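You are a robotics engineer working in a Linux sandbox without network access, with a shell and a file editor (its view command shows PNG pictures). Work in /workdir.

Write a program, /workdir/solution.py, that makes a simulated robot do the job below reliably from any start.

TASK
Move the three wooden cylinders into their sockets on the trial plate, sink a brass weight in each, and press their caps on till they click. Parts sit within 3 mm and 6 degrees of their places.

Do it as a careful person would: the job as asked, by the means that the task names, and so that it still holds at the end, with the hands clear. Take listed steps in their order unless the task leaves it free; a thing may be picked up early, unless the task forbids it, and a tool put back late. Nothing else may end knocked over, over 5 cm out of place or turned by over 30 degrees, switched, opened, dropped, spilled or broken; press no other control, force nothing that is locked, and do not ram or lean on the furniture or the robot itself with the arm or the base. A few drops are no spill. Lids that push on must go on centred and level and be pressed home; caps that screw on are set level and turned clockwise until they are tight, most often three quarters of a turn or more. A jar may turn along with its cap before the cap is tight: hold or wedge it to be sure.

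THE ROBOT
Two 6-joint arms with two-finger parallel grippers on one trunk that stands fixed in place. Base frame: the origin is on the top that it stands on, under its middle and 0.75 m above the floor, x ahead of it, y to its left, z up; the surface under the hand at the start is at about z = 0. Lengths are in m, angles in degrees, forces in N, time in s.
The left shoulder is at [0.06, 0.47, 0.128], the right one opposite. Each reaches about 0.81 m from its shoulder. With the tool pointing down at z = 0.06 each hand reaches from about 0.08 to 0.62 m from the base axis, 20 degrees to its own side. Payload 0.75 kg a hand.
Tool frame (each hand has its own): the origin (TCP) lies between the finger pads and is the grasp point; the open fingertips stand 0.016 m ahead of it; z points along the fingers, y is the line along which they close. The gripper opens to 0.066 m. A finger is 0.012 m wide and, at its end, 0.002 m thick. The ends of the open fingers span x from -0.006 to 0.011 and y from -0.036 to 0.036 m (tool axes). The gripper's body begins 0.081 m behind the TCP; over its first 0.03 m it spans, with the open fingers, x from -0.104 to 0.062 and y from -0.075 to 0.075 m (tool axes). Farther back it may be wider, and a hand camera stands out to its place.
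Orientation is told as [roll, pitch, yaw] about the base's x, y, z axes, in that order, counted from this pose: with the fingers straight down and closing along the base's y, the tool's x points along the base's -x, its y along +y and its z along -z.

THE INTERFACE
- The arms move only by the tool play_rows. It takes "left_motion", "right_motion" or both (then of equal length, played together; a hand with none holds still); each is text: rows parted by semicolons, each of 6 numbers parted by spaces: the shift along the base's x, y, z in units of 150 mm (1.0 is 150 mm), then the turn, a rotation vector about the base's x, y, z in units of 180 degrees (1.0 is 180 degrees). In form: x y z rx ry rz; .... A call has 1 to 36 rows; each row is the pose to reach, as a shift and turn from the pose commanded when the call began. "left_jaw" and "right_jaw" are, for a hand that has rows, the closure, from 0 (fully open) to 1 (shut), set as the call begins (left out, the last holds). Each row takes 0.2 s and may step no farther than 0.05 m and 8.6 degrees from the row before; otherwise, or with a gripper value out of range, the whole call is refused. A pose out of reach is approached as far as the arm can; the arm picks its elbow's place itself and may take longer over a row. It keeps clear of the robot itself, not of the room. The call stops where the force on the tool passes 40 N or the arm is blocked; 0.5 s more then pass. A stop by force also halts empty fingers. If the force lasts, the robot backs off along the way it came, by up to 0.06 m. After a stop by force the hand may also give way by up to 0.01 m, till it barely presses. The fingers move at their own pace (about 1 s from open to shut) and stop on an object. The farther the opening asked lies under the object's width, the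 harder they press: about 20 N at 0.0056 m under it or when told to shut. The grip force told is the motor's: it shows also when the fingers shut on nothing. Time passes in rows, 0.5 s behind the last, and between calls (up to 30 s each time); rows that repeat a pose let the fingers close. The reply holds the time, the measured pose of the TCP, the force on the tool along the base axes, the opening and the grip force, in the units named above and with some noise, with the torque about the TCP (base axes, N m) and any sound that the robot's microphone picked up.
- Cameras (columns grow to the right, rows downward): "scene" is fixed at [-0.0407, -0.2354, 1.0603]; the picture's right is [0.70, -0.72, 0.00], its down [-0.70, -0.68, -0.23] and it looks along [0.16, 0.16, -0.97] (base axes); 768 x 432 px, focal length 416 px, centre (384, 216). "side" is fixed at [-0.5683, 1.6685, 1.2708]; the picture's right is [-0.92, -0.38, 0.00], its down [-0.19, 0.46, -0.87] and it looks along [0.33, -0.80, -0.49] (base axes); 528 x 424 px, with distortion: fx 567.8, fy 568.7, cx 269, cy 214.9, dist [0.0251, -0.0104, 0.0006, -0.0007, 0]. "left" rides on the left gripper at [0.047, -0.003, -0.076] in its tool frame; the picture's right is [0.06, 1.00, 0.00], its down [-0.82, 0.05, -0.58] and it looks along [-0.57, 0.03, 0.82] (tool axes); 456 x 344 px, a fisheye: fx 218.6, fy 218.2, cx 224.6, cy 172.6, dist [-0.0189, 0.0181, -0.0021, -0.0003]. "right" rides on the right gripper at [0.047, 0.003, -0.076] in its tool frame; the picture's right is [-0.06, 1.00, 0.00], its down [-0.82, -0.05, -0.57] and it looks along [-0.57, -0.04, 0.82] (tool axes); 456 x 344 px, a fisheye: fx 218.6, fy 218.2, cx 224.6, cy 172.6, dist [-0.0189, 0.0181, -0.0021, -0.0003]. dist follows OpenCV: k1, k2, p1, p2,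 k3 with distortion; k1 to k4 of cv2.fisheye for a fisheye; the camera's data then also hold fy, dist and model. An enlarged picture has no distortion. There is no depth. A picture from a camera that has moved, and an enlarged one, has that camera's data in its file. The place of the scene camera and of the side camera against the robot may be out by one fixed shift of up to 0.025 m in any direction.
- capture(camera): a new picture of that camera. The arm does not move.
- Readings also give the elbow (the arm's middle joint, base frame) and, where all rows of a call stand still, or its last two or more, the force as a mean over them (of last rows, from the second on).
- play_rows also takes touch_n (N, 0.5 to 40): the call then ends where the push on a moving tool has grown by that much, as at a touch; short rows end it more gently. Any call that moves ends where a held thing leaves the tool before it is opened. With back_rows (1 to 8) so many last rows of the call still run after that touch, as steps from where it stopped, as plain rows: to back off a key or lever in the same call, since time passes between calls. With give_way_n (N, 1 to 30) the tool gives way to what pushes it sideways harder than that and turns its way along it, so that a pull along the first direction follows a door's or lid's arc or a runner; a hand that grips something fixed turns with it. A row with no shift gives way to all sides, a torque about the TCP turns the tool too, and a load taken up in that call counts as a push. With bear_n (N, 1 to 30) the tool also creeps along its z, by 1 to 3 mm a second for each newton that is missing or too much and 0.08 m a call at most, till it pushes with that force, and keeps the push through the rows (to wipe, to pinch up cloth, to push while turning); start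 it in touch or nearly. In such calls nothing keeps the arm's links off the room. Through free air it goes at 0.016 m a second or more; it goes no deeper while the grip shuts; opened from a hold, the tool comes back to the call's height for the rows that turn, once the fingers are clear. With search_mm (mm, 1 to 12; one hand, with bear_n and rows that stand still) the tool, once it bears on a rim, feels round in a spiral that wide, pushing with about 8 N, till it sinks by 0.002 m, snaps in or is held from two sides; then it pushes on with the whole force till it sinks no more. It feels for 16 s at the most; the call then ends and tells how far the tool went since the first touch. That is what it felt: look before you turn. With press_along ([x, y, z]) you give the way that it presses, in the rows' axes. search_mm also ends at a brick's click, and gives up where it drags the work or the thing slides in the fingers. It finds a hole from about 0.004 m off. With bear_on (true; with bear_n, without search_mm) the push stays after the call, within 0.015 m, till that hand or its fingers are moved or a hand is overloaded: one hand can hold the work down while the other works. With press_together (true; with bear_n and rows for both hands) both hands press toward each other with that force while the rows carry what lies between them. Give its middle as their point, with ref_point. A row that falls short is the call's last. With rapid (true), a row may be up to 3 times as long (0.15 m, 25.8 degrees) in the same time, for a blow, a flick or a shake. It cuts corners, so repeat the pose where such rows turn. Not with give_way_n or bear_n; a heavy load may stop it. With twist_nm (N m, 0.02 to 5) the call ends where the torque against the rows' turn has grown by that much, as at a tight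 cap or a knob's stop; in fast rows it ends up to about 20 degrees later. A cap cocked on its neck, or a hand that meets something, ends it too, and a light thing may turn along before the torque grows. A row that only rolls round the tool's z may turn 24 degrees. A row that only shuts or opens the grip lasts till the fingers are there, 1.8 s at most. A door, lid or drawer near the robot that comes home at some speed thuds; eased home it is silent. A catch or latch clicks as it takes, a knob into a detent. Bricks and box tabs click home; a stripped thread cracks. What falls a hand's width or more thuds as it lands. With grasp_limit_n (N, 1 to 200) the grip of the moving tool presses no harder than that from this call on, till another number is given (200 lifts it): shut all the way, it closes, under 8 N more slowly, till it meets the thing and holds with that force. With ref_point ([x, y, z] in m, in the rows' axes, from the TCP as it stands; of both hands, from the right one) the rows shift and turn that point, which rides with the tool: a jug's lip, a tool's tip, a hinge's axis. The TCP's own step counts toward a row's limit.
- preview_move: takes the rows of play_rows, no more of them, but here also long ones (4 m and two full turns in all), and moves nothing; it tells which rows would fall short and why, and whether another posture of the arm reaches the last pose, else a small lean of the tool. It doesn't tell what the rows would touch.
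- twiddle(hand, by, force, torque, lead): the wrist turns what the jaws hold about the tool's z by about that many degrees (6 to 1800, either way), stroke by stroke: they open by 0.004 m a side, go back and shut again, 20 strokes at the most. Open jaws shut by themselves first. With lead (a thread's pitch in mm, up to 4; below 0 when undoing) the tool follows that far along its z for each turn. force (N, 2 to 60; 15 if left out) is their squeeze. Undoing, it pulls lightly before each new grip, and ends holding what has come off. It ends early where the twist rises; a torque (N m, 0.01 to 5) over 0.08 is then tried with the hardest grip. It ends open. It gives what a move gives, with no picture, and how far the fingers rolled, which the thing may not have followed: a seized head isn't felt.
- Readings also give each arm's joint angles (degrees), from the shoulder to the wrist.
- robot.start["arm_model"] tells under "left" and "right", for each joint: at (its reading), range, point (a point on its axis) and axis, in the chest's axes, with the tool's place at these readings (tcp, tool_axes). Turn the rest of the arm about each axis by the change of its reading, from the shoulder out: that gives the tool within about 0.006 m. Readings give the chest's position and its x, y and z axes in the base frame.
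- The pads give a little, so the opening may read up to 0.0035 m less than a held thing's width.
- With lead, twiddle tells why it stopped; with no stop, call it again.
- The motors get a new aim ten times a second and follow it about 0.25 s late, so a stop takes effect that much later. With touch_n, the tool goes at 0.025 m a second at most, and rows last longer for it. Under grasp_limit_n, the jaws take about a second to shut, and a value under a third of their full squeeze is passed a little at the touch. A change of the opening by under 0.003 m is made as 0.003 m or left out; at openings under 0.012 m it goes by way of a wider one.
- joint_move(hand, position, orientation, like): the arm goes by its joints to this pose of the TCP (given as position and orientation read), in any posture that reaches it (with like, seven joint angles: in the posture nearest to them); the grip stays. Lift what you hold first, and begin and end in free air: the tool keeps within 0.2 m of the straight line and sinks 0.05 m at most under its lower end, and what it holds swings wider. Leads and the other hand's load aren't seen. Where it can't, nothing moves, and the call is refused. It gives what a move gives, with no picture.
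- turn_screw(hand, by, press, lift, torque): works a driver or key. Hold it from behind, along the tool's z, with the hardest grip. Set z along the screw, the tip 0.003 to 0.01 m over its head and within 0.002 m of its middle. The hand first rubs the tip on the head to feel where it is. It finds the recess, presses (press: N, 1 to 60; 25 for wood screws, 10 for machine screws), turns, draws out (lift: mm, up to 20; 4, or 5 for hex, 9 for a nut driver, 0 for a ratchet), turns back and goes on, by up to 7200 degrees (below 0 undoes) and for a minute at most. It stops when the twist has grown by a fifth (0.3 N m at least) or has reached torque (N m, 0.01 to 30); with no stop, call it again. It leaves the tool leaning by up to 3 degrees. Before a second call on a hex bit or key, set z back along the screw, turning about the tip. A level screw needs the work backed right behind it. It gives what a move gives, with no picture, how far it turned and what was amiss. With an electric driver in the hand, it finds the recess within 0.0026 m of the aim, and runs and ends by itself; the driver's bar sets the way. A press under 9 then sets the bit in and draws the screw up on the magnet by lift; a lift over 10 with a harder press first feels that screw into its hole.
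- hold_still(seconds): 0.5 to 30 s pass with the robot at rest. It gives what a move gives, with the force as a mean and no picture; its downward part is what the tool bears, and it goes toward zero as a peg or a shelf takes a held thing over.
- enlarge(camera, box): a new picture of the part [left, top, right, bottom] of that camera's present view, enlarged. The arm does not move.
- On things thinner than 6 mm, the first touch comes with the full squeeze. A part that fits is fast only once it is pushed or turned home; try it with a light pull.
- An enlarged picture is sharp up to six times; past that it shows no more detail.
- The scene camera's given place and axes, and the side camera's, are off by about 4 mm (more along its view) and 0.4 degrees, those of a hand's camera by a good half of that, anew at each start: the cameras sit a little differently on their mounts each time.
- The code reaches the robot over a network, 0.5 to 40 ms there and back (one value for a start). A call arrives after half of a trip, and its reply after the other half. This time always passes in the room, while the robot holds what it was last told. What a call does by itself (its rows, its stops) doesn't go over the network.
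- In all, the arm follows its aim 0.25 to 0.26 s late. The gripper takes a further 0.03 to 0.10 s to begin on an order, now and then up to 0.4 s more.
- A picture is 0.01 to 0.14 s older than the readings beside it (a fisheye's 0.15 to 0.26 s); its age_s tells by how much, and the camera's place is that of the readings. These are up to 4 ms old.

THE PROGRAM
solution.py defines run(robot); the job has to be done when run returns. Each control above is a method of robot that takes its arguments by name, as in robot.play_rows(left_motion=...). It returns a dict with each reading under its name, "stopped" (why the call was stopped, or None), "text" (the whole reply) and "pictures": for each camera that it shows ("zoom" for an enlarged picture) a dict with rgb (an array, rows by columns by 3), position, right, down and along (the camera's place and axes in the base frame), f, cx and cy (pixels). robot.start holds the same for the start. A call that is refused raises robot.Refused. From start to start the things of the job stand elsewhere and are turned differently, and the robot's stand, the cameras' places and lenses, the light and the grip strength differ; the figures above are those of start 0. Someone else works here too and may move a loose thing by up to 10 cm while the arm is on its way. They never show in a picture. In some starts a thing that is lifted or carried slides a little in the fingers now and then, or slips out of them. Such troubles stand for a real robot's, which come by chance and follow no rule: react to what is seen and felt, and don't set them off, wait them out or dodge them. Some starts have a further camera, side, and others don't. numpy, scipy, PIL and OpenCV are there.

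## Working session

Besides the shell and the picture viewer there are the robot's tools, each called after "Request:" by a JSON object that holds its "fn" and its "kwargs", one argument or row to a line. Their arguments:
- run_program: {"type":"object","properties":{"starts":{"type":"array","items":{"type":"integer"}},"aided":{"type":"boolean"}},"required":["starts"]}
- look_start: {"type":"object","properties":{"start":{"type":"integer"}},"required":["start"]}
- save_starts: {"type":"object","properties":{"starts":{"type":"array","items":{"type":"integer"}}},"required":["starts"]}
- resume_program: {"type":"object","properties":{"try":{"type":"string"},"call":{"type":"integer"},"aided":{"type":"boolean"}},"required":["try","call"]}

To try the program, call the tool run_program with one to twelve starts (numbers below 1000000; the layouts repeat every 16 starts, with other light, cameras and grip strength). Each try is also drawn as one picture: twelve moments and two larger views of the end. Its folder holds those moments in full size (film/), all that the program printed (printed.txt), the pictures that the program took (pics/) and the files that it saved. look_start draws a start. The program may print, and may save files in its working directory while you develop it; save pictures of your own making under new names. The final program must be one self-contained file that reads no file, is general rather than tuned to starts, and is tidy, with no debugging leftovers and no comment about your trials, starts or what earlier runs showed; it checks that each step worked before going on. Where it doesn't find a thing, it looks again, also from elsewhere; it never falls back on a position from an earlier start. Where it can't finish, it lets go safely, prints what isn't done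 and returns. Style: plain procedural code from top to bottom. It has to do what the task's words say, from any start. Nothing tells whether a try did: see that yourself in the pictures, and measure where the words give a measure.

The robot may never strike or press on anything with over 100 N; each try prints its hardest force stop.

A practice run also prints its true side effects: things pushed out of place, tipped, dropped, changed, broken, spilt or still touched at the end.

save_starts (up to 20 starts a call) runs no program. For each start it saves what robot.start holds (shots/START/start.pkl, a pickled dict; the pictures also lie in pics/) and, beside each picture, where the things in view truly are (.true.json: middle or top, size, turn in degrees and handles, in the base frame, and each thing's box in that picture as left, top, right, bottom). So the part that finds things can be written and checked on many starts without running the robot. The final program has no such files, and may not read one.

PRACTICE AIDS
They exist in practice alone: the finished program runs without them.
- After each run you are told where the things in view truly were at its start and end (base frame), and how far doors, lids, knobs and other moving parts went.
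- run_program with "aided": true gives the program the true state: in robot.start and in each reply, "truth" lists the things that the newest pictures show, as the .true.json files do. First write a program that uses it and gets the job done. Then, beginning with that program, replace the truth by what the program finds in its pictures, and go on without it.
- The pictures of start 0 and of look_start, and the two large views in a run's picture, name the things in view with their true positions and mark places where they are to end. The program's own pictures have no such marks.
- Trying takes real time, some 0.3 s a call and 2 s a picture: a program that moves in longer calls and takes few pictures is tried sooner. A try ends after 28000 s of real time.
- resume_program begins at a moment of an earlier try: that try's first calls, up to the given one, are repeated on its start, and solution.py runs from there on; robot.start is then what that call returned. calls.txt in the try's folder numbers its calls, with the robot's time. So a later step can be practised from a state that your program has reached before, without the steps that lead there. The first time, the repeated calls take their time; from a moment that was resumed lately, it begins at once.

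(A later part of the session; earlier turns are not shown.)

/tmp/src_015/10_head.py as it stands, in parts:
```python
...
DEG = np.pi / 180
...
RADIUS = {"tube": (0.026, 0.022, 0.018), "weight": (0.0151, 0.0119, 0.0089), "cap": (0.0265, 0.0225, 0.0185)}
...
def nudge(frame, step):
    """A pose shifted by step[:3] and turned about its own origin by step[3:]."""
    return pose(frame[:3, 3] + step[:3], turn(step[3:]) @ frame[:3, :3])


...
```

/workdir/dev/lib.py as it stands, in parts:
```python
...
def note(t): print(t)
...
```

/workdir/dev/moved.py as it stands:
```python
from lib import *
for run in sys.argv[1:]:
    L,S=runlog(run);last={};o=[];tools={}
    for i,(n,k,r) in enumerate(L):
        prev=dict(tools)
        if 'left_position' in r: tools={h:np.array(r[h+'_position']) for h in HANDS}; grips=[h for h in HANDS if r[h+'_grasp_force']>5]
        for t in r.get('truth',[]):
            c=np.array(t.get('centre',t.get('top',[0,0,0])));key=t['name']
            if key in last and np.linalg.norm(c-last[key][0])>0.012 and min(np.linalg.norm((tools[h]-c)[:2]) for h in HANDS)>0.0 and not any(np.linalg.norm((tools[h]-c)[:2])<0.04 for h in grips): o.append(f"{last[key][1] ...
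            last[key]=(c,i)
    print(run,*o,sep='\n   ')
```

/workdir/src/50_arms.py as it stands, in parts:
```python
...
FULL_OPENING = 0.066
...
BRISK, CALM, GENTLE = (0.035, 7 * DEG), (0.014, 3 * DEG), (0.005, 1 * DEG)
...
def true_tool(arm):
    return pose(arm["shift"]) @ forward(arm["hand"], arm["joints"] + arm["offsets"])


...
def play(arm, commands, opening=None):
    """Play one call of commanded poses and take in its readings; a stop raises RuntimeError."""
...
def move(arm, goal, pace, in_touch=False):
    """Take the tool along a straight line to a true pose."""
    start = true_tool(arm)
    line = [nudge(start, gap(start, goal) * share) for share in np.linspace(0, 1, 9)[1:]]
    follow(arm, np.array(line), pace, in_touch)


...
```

Request:
{"fn": "run_program", "kwargs": {
  "starts": [15,3,0,9,10,11,13,14,1,5,12],
  "aided": true
}}

```text
start 15: the program ran to its end; ended at 505 s after 512 calls; force stops 0; side effects: none; picture: runs/016_start15/film.png
truly, at the start (base frame, m): tall wooden cylinder middle [0.191, -0.326, 0.09], turned -75.0 degrees; large brass weight middle [0.24, 0.026, 0.026], turned 24.0 degrees; medium wooden cylinder middle [0.2, -0.091, 0.075], turned -47.0 degrees; medium brass weight middle [0.226, -0.444, 0.026], turned -161.0 degrees; short wooden cylinder middle [0.169, 0.264, 0.06], turned 102.0 degrees; small brass weight middle [0.28, -0.296, 0.026], turned 148.0 degrees; large cylinder cap middle [0.161, -0.238, 0.016], turned 174.0 degrees; medium cylinder cap middle [0.08, 0.249, 0.016], turned -120.0 degrees; small cylinder cap middle [0.082, -0.259, 0.016], turned -51.0 degrees; notebook middle [0.405, 0.48, 0.007], turned -84.0 degrees; oil can middle [0.445, 0.72, 0.093], turned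 -75.0 degrees; leaflet middle [0.39, -0.011, 0.133], turned -94.0 degrees; sticky notes middle [0.445, -0.52, 0.005], turned -102.0 degrees
truly, at the end (base frame, m): tall wooden cylinder middle [0.115, 0.074, 0.098], turned -110.0 degrees; large brass weight middle [0.115, 0.073, 0.176], turned 15.0 degrees; medium wooden cylinder middle [0.115, -0.02, 0.083], turned -23.0 degrees; medium brass weight middle [0.115, -0.021, 0.146], turned -54.0 degrees; short wooden cylinder middle [0.114, -0.114, 0.068], turned 100.0 degrees; small brass weight middle [0.114, -0.114, 0.116], turned 151.0 degrees; large cylinder cap middle [0.115, 0.074, 0.19], turned -119.0 degrees; medium cylinder cap middle [0.115, -0.02, 0.16], turned -118.0 degrees; small cylinder cap middle [0.114, -0.114, 0.13], turned -129.0 degrees; notebook middle [0.405, 0.48, 0.007], turned -84.0 degrees; sticky notes middle [0.445, -0.52, 0.005], turned -102.0 degrees; oil can middle [0.445, 0.72, 0.093], turned -75.0 degrees
All three cylinders are in their sockets, weighted and capped.
[512 505s] END real 856 cpu 25

start 3: the program ran to its end; ended at 609 s after 676 calls; force stops 0; side effects: none; picture: runs/016_start3/film.png
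truly, at the start (base frame, m): tall wooden cylinder middle [0.323, -0.375, 0.09], turned 158.0 degrees; large brass weight middle [0.201, 0.29, 0.026], turned 10.0 degrees; medium wooden cylinder middle [0.409, -0.071, 0.075], turned 19.0 degrees; medium brass weight middle [0.425, -0.202, 0.026], turned -148.0 degrees; short wooden cylinder middle [0.426, 0.283, 0.06], turned 92.0 degrees; small brass weight middle [0.435, -0.158, 0.026], turned 21.0 degrees; large cylinder cap middle [0.108, -0.281, 0.016], turned -22.0 degrees; medium cylinder cap middle [0.341, 0.253, 0.016], turned 145.0 degrees; small cylinder cap middle [0.19, -0.347, 0.016], turned 79.0 degrees; notebook middle [0.605, 0.48, 0.007], turned -84.0 degrees; leaflet middle [0.567, -0.1, 0.133], turned -88.0 degrees; oil can middle [0.645, 0.721, 0.093], turned -75.0 degrees
truly, at the end (base frame, m): tall wooden cylinder middle [0.315, 0.075, 0.098], turned -119.0 degrees; medium wooden cylinder middle [0.315, -0.02, 0.083], turned 30.0 degrees; medium brass weight middle [0.316, -0.02, 0.146], turned -155.0 degrees; short wooden cylinder middle [0.315, -0.114, 0.068], turned 11.0 degrees; small brass weight middle [0.315, -0.114, 0.116], turned 56.0 degrees; large cylinder cap middle [0.315, 0.075, 0.19], turned 0.0 degrees; medium cylinder cap middle [0.315, -0.02, 0.16], turned 131.0 degrees; small cylinder cap middle [0.315, -0.114, 0.13], turned 109.0 degrees
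Trouble: the small cap is not where it was
All three cylinders are in their sockets, weighted and capped.
[676 610s] END real 1058 cpu 44

start 0: the program ran to its end; ended at 564 s after 551 calls; force stops 0; side effects: none; picture: runs/016_start0/film.png
truly, at the start (base frame, m): tall wooden cylinder middle [0.129, -0.349, 0.09], turned -64.0 degrees; large brass weight middle [0.103, -0.072, 0.026], turned -41.0 degrees; medium wooden cylinder middle [0.32, 0.143, 0.075], turned 144.0 degrees; medium brass weight middle [0.21, -0.238, 0.026], turned -126.0 degrees; short wooden cylinder middle [0.134, 0.33, 0.06], turned 67.0 degrees; small brass weight middle [0.1, -0.142, 0.026], turned -132.0 degrees; large cylinder cap middle [0.242, -0.342, 0.016], turned 7.0 degrees; medium cylinder cap middle [0.092, 0.046, 0.016], turned -11.0 degrees; small cylinder cap middle [0.268, -0.228, 0.016], turned 144.0 degrees; leaflet middle [0.503, 0.034, 0.133], turned -91.0 degrees; sticky notes middle [0.545, -0.52, 0.005], turned -102.0 degrees
truly, at the end (base frame, m): tall wooden cylinder middle [0.214, 0.075, 0.098], turned -167.0 degrees; large brass weight middle [0.215, 0.074, 0.176], turned 54.0 degrees; medium wooden cylinder middle [0.215, -0.021, 0.083], turned 123.0 degrees; medium brass weight middle [0.216, -0.02, 0.146], turned -77.0 degrees; short wooden cylinder middle [0.216, -0.114, 0.068], turned -133.0 degrees; small brass weight middle [0.216, -0.114, 0.116], turned -137.0 degrees; large cylinder cap middle [0.214, 0.075, 0.19], turned 26.0 degrees; medium cylinder cap middle [0.215, -0.021, 0.16], turned 37.0 degrees; small cylinder cap middle [0.216, -0.114, 0.13], turned 167.0 degrees; notebook middle [0.505, 0.48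, 0.007], turned -84.0 degrees; sticky notes middle [0.545, -0.52, 0.005], turned -102.0 degrees
All three cylinders are in their sockets, weighted and capped.
[551 564s] END real 923 cpu 32

start 9: the program ran to its end; ended at 642 s after 641 calls; force stops 0; side effects: none; picture: runs/016_start9/film.png
truly, at the start (base frame, m): tall wooden cylinder middle [0.272, -0.377, 0.09], turned -37.0 degrees; large brass weight middle [0.212, 0.158, 0.026], turned 54.0 degrees; medium wooden cylinder middle [0.288, 0.228, 0.075], turned 63.0 degrees; medium brass weight middle [0.293, -0.489, 0.026], turned 29.0 degrees; short wooden cylinder middle [0.342, 0.354, 0.06], turned 67.0 degrees; small brass weight middle [0.31, -0.217, 0.026], turned -40.0 degrees; large cylinder cap middle [0.407, -0.149, 0.016], turned 158.0 degrees; medium cylinder cap middle [0.205, 0.356, 0.016], turned -19.0 degrees; small cylinder cap middle [0.279, -0.276, 0.016], turned -49.0 degrees; leaflet middle [0.566, -0.116, 0.133], turned -86.0 degrees
truly, at the end (base frame, m): tall wooden cylinder middle [0.315, 0.074, 0.098], turned 42.0 degrees; large brass weight middle [0.315, 0.074, 0.176], turned 80.0 degrees; medium wooden cylinder middle [0.315, -0.021, 0.083], turned 41.0 degrees; short wooden cylinder middle [0.315, -0.114, 0.068], turned -19.0 degrees; small brass weight middle [0.315, -0.114, 0.116], turned -33.0 degrees; large cylinder cap middle [0.315, 0.074, 0.19], turned -22.0 degrees; medium cylinder cap middle [0.315, -0.021, 0.16], turned 74.0 degrees; small cylinder cap middle [0.315, -0.114, 0.13], turned -12.0 degrees
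Trouble: stopped in row 7 (left hand): the held thing left the tool; the commanded pose is now the measured one
Trouble: the small cap is not where it was
All three cylinders are in their sockets, weighted and capped.
[641 642s] END real 1085 cpu 40

start 10: the program ran to its end; ended at 572 s after 560 calls; force stops 0; side effects: none; picture: runs/016_start10/film.png
truly, at the start (base frame, m): tall wooden cylinder middle [0.397, -0.129, 0.09], turned 130.0 degrees; large brass weight middle [0.303, 0.407, 0.026], turned -125.0 degrees; medium wooden cylinder middle [0.364, 0.158, 0.075], turned 133.0 degrees; medium brass weight middle [0.122, -0.268, 0.026], turned -111.0 degrees; short wooden cylinder middle [0.206, 0.232, 0.06], turned 132.0 degrees; small brass weight middle [0.309, -0.208, 0.026], turned -17.0 degrees; large cylinder cap middle [0.146, -0.341, 0.016], turned 71.0 degrees; medium cylinder cap middle [0.148, 0.147, 0.016], turned 65.0 degrees; small cylinder cap middle [0.325, -0.294, 0.016], turned -56.0 degrees; leaflet middle [0.554, -0.021, 0.133], turned -88.0 degrees; sticky notes middle [0.595, -0.47, 0.005], turned -102.0 degrees
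truly, at the end (base frame, m): tall wooden cylinder middle [0.265, 0.124, 0.098], turned -172.0 degrees; large brass weight middle [0.265, 0.124, 0.176], turned -169.0 degrees; medium wooden cylinder middle [0.266, 0.029, 0.083], turned 113.0 degrees; medium brass weight middle [0.265, 0.029, 0.146], turned 12.0 degrees; short wooden cylinder middle [0.265, -0.064, 0.068], turned 133.0 degrees; small brass weight middle [0.265, -0.064, 0.116], turned 3.0 degrees; large cylinder cap middle [0.265, 0.124, 0.19], turned 126.0 degrees; medium cylinder cap middle [0.266, 0.029, 0.16], turned 63.0 degrees; small cylinder cap middle [0.265, -0.064, 0.13], turned -28.0 degrees; notebook middle [0.555, 0.53, 0.007], turned -84.0 degrees; sticky notes middle [0.595, -0.47, 0.005], turned -102.0 degrees
All three cylinders are in their sockets, weighted and capped.
[560 572s] END real 935 cpu 32

start 11: the program ran to its end; ended at 569 s after 563 calls; force stops 0; side effects: none; picture: runs/016_start11/film.png
truly, at the start (base frame, m): tall wooden cylinder middle [0.175, -0.183, 0.09], turned -30.0 degrees; large brass weight middle [0.229, 0.141, 0.026], turned 137.0 degrees; medium wooden cylinder middle [0.315, 0.131, 0.075], turned -14.0 degrees; medium brass weight middle [0.265, -0.233, 0.026], turned 125.0 degrees; short wooden cylinder middle [0.278, 0.205, 0.06], turned 155.0 degrees; small brass weight middle [0.405, -0.449, 0.026], turned -21.0 degrees; large cylinder cap middle [0.239, -0.311, 0.016], turned -64.0 degrees; medium cylinder cap middle [0.108, -0.011, 0.016], turned 143.0 degrees; small cylinder cap middle [0.355, -0.33, 0.016], turned 91.0 degrees; leaflet middle [0.52, -0.112, 0.133], turned -90.0 degrees; sticky notes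 middle [0.595, -0.57, 0.005], turned -102.0 degrees
truly, at the end (base frame, m): tall wooden cylinder middle [0.265, 0.026, 0.098], turned -30.0 degrees; large brass weight middle [0.264, 0.026, 0.176], turned 95.0 degrees; medium wooden cylinder middle [0.265, -0.069, 0.083], turned -65.0 degrees; medium brass weight middle [0.265, -0.069, 0.146], turned 118.0 degrees; short wooden cylinder middle [0.266, -0.164, 0.068], turned 111.0 degrees; small brass weight middle [0.266, -0.165, 0.116], turned 33.0 degrees; large cylinder cap middle [0.265, 0.026, 0.19], turned -35.0 degrees; medium cylinder cap middle [0.265, -0.069, 0.16], turned 63.0 degrees; small cylinder cap middle [0.266, -0.164, 0.13], turned 112.0 degrees; notebook middle [0.555, 0.43, 0.007], turned -84.0 degrees
Trouble: the large cap is not where it was
All three cylinders are in their sockets, weighted and capped.
[563 570s] END real 954 cpu 30

start 13: the program ran to its end; ended at 625 s after 619 calls; force stops 0; side effects: none; picture: runs/016_start13/film.png
truly, at the start (base frame, m): tall wooden cylinder middle [0.353, -0.322, 0.09], turned 124.0 degrees; large brass weight middle [0.515, 0.272, 0.026], turned -108.0 degrees; medium wooden cylinder middle [0.183, 0.11, 0.075], turned -141.0 degrees; medium brass weight middle [0.201, -0.479, 0.026], turned -122.0 degrees; short wooden cylinder middle [0.312, 0.229, 0.06], turned 87.0 degrees; small brass weight middle [0.347, -0.398, 0.026], turned 70.0 degrees; large cylinder cap middle [0.383, -0.205, 0.016], turned -33.0 degrees; medium cylinder cap middle [0.202, -0.081, 0.016], turned -20.0 degrees; small cylinder cap middle [0.12, -0.136, 0.016], turned -159.0 degrees; leaflet middle [0.606, -0.044, 0.133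], turned -91.0 degrees; sticky notes middle [0.645, -0.52, 0.005], turned -102.0 degrees
truly, at the end (base frame, m): tall wooden cylinder middle [0.315, 0.075, 0.098], turned -161.0 degrees; large brass weight middle [0.315, 0.076, 0.176], turned -141.0 degrees; medium wooden cylinder middle [0.316, -0.019, 0.083], turned -134.0 degrees; medium brass weight middle [0.316, -0.019, 0.146], turned 4.0 degrees; short wooden cylinder middle [0.315, -0.114, 0.068], turned 25.0 degrees; small brass weight middle [0.316, -0.115, 0.116], turned 113.0 degrees; large cylinder cap middle [0.315, 0.075, 0.19], turned 30.0 degrees; medium cylinder cap middle [0.316, -0.019, 0.16], turned -140.0 degrees; small cylinder cap middle [0.315, -0.114, 0.13], turned 176.0 degrees
All three cylinders are in their sockets, weighted and capped.
[619 625s] END real 1011 cpu 38

start 14: the program ran to its end; ended at 586 s after 578 calls; force stops 0; side effects: none; picture: runs/016_start14/film.png
truly, at the start (base frame, m): tall wooden cylinder middle [0.082, -0.287, 0.09], turned -32.0 degrees; large brass weight middle [0.089, 0.168, 0.026], turned 0.0 degrees; medium wooden cylinder middle [0.241, 0.194, 0.075], turned -80.0 degrees; medium brass weight middle [0.248, -0.221, 0.026], turned -42.0 degrees; short wooden cylinder middle [0.119, 0.227, 0.06], turned -45.0 degrees; small brass weight middle [0.427, -0.322, 0.026], turned -145.0 degrees; large cylinder cap middle [0.194, -0.409, 0.016], turned 133.0 degrees; medium cylinder cap middle [0.328, 0.092, 0.016], turned -58.0 degrees; small cylinder cap middle [0.339, -0.092, 0.016], turned 89.0 degrees; leaflet middle [0.493, 0.052, 0.133], turned -88.0 degrees; sticky notes middle [0.545, -0.52, 0.005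], turned -102.0 degrees
truly, at the end (base frame, m): tall wooden cylinder middle [0.215, 0.074, 0.098], turned -16.0 degrees; large brass weight middle [0.216, 0.074, 0.176], turned 45.0 degrees; medium wooden cylinder middle [0.215, -0.021, 0.083], turned -94.0 degrees; medium brass weight middle [0.215, -0.02, 0.146], turned -25.0 degrees; short wooden cylinder middle [0.216, -0.115, 0.068], turned 20.0 degrees; small brass weight middle [0.215, -0.115, 0.116], turned -102.0 degrees; large cylinder cap middle [0.215, 0.074, 0.19], turned 84.0 degrees; medium cylinder cap middle [0.215, -0.021, 0.16], turned -6.0 degrees; small cylinder cap middle [0.216, -0.115, 0.13], turned 102.0 degrees; notebook middle [0.505, 0.48, 0.007], turned -84.0 degrees; sticky notes middle [0.545, -0.52, 0.005], turned -102.0 degrees; oil can middle [0.545, 0.72, 0.093], turned -75.0 degrees
Trouble: the large weight is not where it was
All three cylinders are in their sockets, weighted and capped.
[578 586s] END real 957 cpu 34

start 1: the program ran to its end; ended at 595 s after 591 calls; force stops 0; side effects: none; picture: runs/016_start1/film.png
truly, at the start (base frame, m): tall wooden cylinder middle [0.3, -0.245, 0.09], turned 148.0 degrees; large brass weight middle [0.292, 0.081, 0.026], turned 106.0 degrees; medium wooden cylinder middle [0.225, 0.258, 0.075], turned -36.0 degrees; medium brass weight middle [0.384, -0.284, 0.026], turned 19.0 degrees; short wooden cylinder middle [0.356, 0.311, 0.06], turned -57.0 degrees; small brass weight middle [0.071, -0.188, 0.026], turned -111.0 degrees; large cylinder cap middle [0.15, -0.283, 0.016], turned -159.0 degrees; medium cylinder cap middle [-0.015, 0.199, 0.016], turned 78.0 degrees; small cylinder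 cap middle [0.006, -0.15, 0.016], turned 34.0 degrees; leaflet middle [0.506, -0.003, 0.133], turned -88.0 degrees
truly, at the end (base frame, m): tall wooden cylinder middle [0.216, 0.075, 0.098], turned -176.0 degrees; large brass weight middle [0.215, 0.076, 0.176], turned -72.0 degrees; medium wooden cylinder middle [0.216, -0.02, 0.083], turned -57.0 degrees; medium brass weight middle [0.216, -0.02, 0.146], turned 91.0 degrees; short wooden cylinder middle [0.215, -0.114, 0.068], turned -40.0 degrees; small brass weight middle [0.215, -0.114, 0.116], turned -133.0 degrees; large cylinder cap middle [0.216, 0.075, 0.19], turned 170.0 degrees; medium cylinder cap middle [0.216, -0.02, 0.16], turned 112.0 degrees; small cylinder cap middle [0.215, -0.114, 0.13], turned 41.0 degrees; notebook middle [0.505, 0.48, 0.007], turned -84.0 degrees; sticky notes middle [0.545, -0.52, 0.005], turned -102.0 degrees; oil can middle [0.545, 0.721, 0.093], turned -75.0 degrees
All three cylinders are in their sockets, weighted and capped.
[591 595s] END real 982 cpu 33

start 5: the program ran to its end; ended at 599 s after 586 calls; force stops 0; side effects: none; picture: runs/016_start5/film.png
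truly, at the start (base frame, m): tall wooden cylinder middle [0.242, -0.398, 0.09], turned -1.0 degrees; large brass weight middle [0.265, 0.219, 0.026], turned 24.0 degrees; medium wooden cylinder middle [0.173, -0.024, 0.075], turned 127.0 degrees; medium brass weight middle [0.281, -0.266, 0.026], turned 167.0 degrees; short wooden cylinder middle [0.392, 0.113, 0.06], turned -100.0 degrees; small brass weight middle [0.31, -0.308, 0.026], turned 109.0 degrees; large cylinder cap middle [0.412, -0.35, 0.016], turned 165.0 degrees; medium cylinder cap middle [0.422, 0.024, 0.016], turned 109.0 degrees; small cylinder cap middle [0.451, -0.175, 0.016], turned 4.0 degrees; notebook middle [0.605, 0.43, 0.007], turned -84.0 degrees; oil can middle [0.645, 0.67, 0.093], turned -75.0 degrees; scrap tray middle [0.335, 0.83, 0.013], turned -90.0 degrees
truly, at the end (base frame, m): tall wooden cylinder middle [0.315, 0.025, 0.098], turned 82.0 degrees; large brass weight middle [0.315, 0.024, 0.176], turned 16.0 degrees; medium wooden cylinder middle [0.316, -0.069, 0.083], turned 108.0 degrees; medium brass weight middle [0.316, -0.069, 0.146], turned 100.0 degrees; short wooden cylinder middle [0.315, -0.164, 0.068], turned -132.0 degrees; small brass weight middle [0.316, -0.165, 0.116], turned 127.0 degrees; large cylinder cap middle [0.315, 0.025, 0.19], turned -133.0 degrees; medium cylinder cap middle [0.316, -0.069, 0.16], turned 137.0 degrees; small cylinder cap middle [0.315, -0.164, 0.13], turned 17.0 degrees
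Trouble: the medium cap is not where it was
All three cylinders are in their sockets, weighted and capped.
[586 599s] END real 990 cpu 37

start 12: the program ran to its end; ended at 555 s after 553 calls; force stops 0; side effects: none; picture: runs/016_start12/film.png
truly, at the start (base frame, m): tall wooden cylinder middle [0.226, -0.105, 0.09], turned 111.0 degrees; large brass weight middle [0.435, 0.08, 0.026], turned 58.0 degrees; medium wooden cylinder middle [0.21, 0.187, 0.075], turned 59.0 degrees; medium brass weight middle [0.418, -0.118, 0.026], turned 65.0 degrees; short wooden cylinder middle [0.196, 0.006, 0.06], turned 68.0 degrees; small brass weight middle [0.405, -0.258, 0.026], turned 144.0 degrees; large cylinder cap middle [0.061, -0.171, 0.016], turned -91.0 degrees; medium cylinder cap middle [0.361, 0.255, 0.016], turned -50.0 degrees; small cylinder cap middle [0.421, -0.046, 0.016], turned 41.0 degrees; leaflet middle [0.614, -0.045, 0.133], turned -91.0 degrees
truly, at the end (base frame, m): tall wooden cylinder middle [0.316, 0.075, 0.098], turned 148.0 degrees; medium wooden cylinder middle [0.315, -0.02, 0.083], turned 59.0 degrees; medium brass weight middle [0.315, -0.021, 0.146], turned 11.0 degrees; short wooden cylinder middle [0.315, -0.114, 0.068], turned -142.0 degrees; small brass weight middle [0.315, -0.114, 0.116], turned 168.0 degrees; large cylinder cap middle [0.316, 0.075, 0.19], turned -48.0 degrees; medium cylinder cap middle [0.315, -0.02, 0.16], turned -105.0 degrees; small cylinder cap middle [0.315, -0.114, 0.13], turned 75.0 degrees
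All three cylinders are in their sockets, weighted and capped.
[553 555s] END real 931 cpu 29
```

```bash
cd /workdir; cp -r src /tmp/src_016; grep -E "==|TROUBLE|left:" runs/016_start9/notes.txt | cut -c1-200 | head -20; echo; grep -c "lower False" runs/016_*/notes.txt; grep -h "lower False" runs/016_*/notes.txt; cd dev; python moved.py $(cd ../runs; ls -d 016_*) 2>&1 | tail -30
```

```text
[37 22s] == medium cylinder left tilt 15 room 30 from [0.287 0.231 0.075] [ 0. -0.  1.] relay None
[50 43s] TROUBLE stopped in row 7 (left hand): the held thing left the tool; the commanded pose is now the measured one
[54 46s]   left: seated False support 1.00 home False clicked False
[55 46s] == medium cylinder left tilt 15 room 30 from [0.288 0.236 0.075] [-0.  0.  1.] relay None
[117 103s]   left: seated True support 1.00 home True clicked False
[118 103s] == large cylinder right tilt 10 room 30 from [ 0.267 -0.374  0.09 ] [ 0. -0.  1.] relay (array([0.14, 0.  , 0.  ]), array([0., 0., 1.]))
[153 144s]   left: seated False support 0.99 home False clicked False
[154 144s] == large cylinder left tilt 10 room 30 from [ 0.138 -0.002  0.09 ] [-0. -0.  1.] relay None
[204 197s]   left: seated True support 0.99 home True clicked False
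[205 197s] == small cylinder left tilt 10 room 30 from [0.342 0.356 0.06 ] [ 0. -0.  1.] relay (array([0.14, 0.  , 0.  ]), array([0., 0., 1.]))
[241 237s]   left: seated False support 1.00 home False clicked False
[242 237s] == small cylinder right tilt 10 room 30 from [0.138 0.    0.06 ] [-0. -0.  1.] relay None
[296 293s]   left: seated True support 0.97 home True clicked False
[297 293s] == large weight left tilt 10 room 30 from [0.21  0.161 0.025] [ 0. -0.  1.] relay None
[338 336s]   left: seated True support 0.95 home True clicked False
[339 336s] == medium weight right tilt 15 room 30 from [ 0.286 -0.486  0.025] [ 0. -0.  1.] relay None
[383 381s]   left: seated True support 0.95 home True clicked False
[384 381s] == small weight right tilt 10 room 30 from [ 0.306 -0.214  0.025] [-0. -0.  1.] relay None
[428 421s]   left: seated True support 0.89 home True clicked False
[429 421s] == small cap right tilt 10 room 30 from [ 0.274 -0.273  0.016] [0. 0. 1.] relay None

runs/016_start0/notes.txt:0
runs/016_start1/notes.txt:0
runs/016_start10/notes.txt:0
runs/016_start11/notes.txt:1
runs/016_start12/notes.txt:0
runs/016_start13/notes.txt:0
runs/016_start14/notes.txt:0
runs/016_start15/notes.txt:0
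runs/016_start3/notes.txt:0
runs/016_start5/notes.txt:0
runs/016_start9/notes.txt:0
[486 493s]   lower False [1.3 0.8 0.4]
   345->346 t346.6: small brass weight [ 216. -114.  129.] -> [ 216. -114.  116.] tilt 0 hand dist 0.02->0.02
016_start10
016_start11
   291->292 t311.5: large brass weight [265.  28. 190.] -> [264.  27. 176.] tilt 0 hand dist 0.02->0.02
   375->376 t392.8: medium brass weight [264. -70. 158.] -> [265. -69. 146.] tilt 0 hand dist 0.02->0.02
   384->385 tNone: large cylinder cap [ 239. -311.   16.] -> [ 242. -288.   16.] tilt 1 hand dist 0.07->0.07
   385->386 t402.7: large cylinder cap [ 242. -288.   16.] -> [ 245. -261.   16.] tilt 0 hand dist 0.07->0.05
016_start12
   348->349 t341.8: medium brass weight [314. -20. 159.] -> [315. -21. 146.] tilt 0 hand dist 0.02->0.03
016_start13
   295->296 t305.6: large brass weight [315.  76. 188.] -> [315.  76. 176.] tilt 0 hand dist 0.02->0.02
   335->336 t345.1: small brass weight [ 315. -114.  130.] -> [ 315. -115.  116.] tilt 0 hand dist 0.02->0.02
   420->421 t427.7: medium brass weight [316. -19. 158.] -> [316. -18. 146.] tilt 0 hand dist 0.02->0.02
016_start14
   246->247 t261.9: large brass weight [ 89. 168.  26.] -> [158. 207.  26.] tilt 0 hand dist 0.48->0.07
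   291->292 t299.6: large brass weight [215.  74. 189.] -> [216.  74. 176.] tilt 0 hand dist 0.02->0.02
016_start15
   253->254 t252.3: large brass weight [115.  75. 188.] -> [115.  75. 176.] tilt 0 hand dist 0.02->0.02
   341->342 t335.3: small brass weight [ 114. -115.  130.] -> [ 114. -114.  116.] tilt 0 hand dist 0.02->0.02
016_start3
   368->369 t314.0: large brass weight [315.  75. 188.] -> [316.  75. 176.] tilt 0 hand dist 0.02->0.02
   414->415 t357.5: medium brass weight [314. -20. 160.] -> [315. -20. 146.] tilt 0 hand dist 0.02->0.02
   462->463 t400.9: small cylinder cap [ 190. -347.   16.] -> [ 209. -355.   17.] tilt 0 hand dist 0.32->0.07
   463->464 tNone: small cylinder cap [ 209. -355.   17.] -> [ 242. -369.   16.] tilt 0 hand dist 0.06->0.06
016_start5
   335->336 t342.0: medium brass weight [316. -69. 158.] -> [316. -69. 146.] tilt 0 hand dist 0.02->0.02
   374->375 t377.6: small brass weight [ 314. -163.  129.] -> [ 316. -165.  116.] tilt 0 hand dist 0.02->0.02
016_start9
   432->433 tNone: small cylinder cap [ 279. -276.   16.] -> [ 257. -244.   17.] tilt 1 hand dist 0.07->0.07
   433->434 t428.5: small cylinder cap [ 257. -244.   17.] -> [ 249. -231.   16.] tilt 0 hand dist 0.08->0.06
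```

View /workdir/runs/016_start9/film.png

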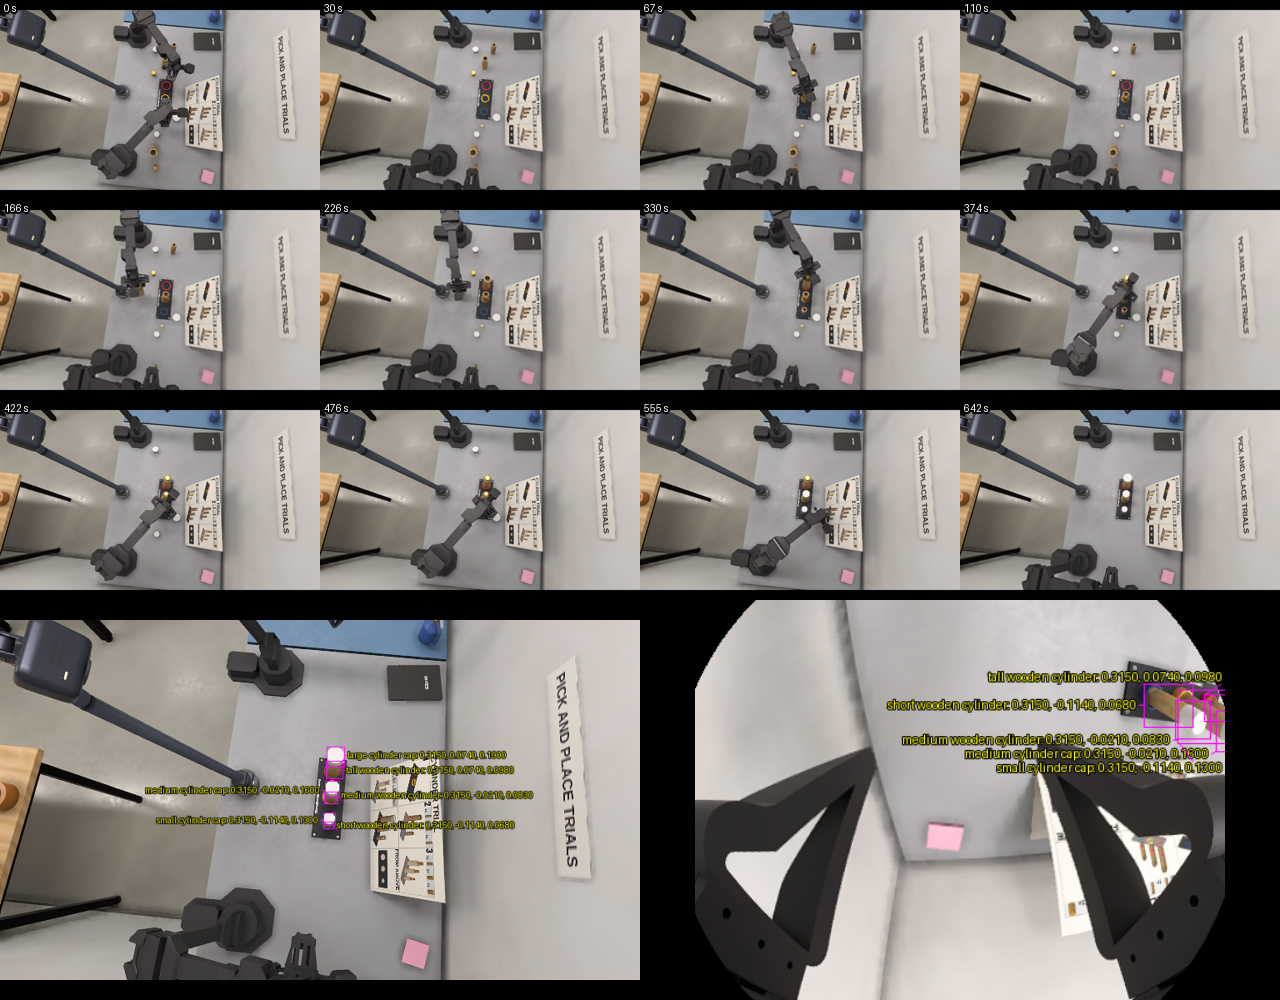

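```bash
cd /workdir; cat > dev/x_drop.py <<'E'


DROP = {"rng": None, "done": set(), "plan": None}
_follow = follow
def follow(arm, poses, pace, in_touch=False):
    if DROP["rng"] is None:
        DROP["rng"] = rng = np.random.default_rng(int(abs(arm["robot"].start["pictures"]["scene"]["position"][0]) * 1e4))
        keys = [(k, s) for k in RADIUS for s in range(3)]
        DROP["plan"] = {(k, int(rng.integers(3))): rng.choice(["tilt", "travel"] if k != "tube" else ["tilt", "tilt", "travel"]) for k in RADIUS}
        note(f"plan {DROP['plan']}")
    part, rng = arm["held"], DROP["rng"]
    key = part and (part["kind"], part["size"])
    how = DROP["plan"].get(key)
    if how == "tilt" and pace is CALM:
        _follow(arm, poses, pace)
        a = rng.uniform(0, 6.28)
        DROP["plan"].pop(key)
        move(arm, nudge(true_tool(arm), np.array([0, 0, 0, np.cos(a), np.sin(a), 0]) * (12 if key[0] == "tube" else 22) * DEG), CALM)
    elif how == "travel" and pace is BRISK:
        DROP["plan"].pop(key)
        _follow(arm, poses[:int(len(poses) * rng.uniform(0.2, 1.0))], pace)
    else:
        return _follow(arm, poses, pace, in_touch)
    note(f"== DROP {key} {how} at {true_tool(arm)[:3, 3].round(3)}")
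    play(arm, [arm["command"]], min(arm["opening"] + 0.008, FULL_OPENING))
    play(arm, [arm["command"]], 0)
    raise RuntimeError("test drop")
E
./build.sh dev dev/x_drop.py; cat build.sh
```

```text
1850 solution.py
#!/bin/bash
# ./build.sh dev|final
cd /workdir
if [ "$1" = final ]; then cat src/*.py | grep -v '#DEV$' > solution.py; else cat src/*.py dev/wrap.py $2 > solution.py; fi
python -c "import ast;ast.parse(open('solution.py').read())" && wc -l solution.py
```

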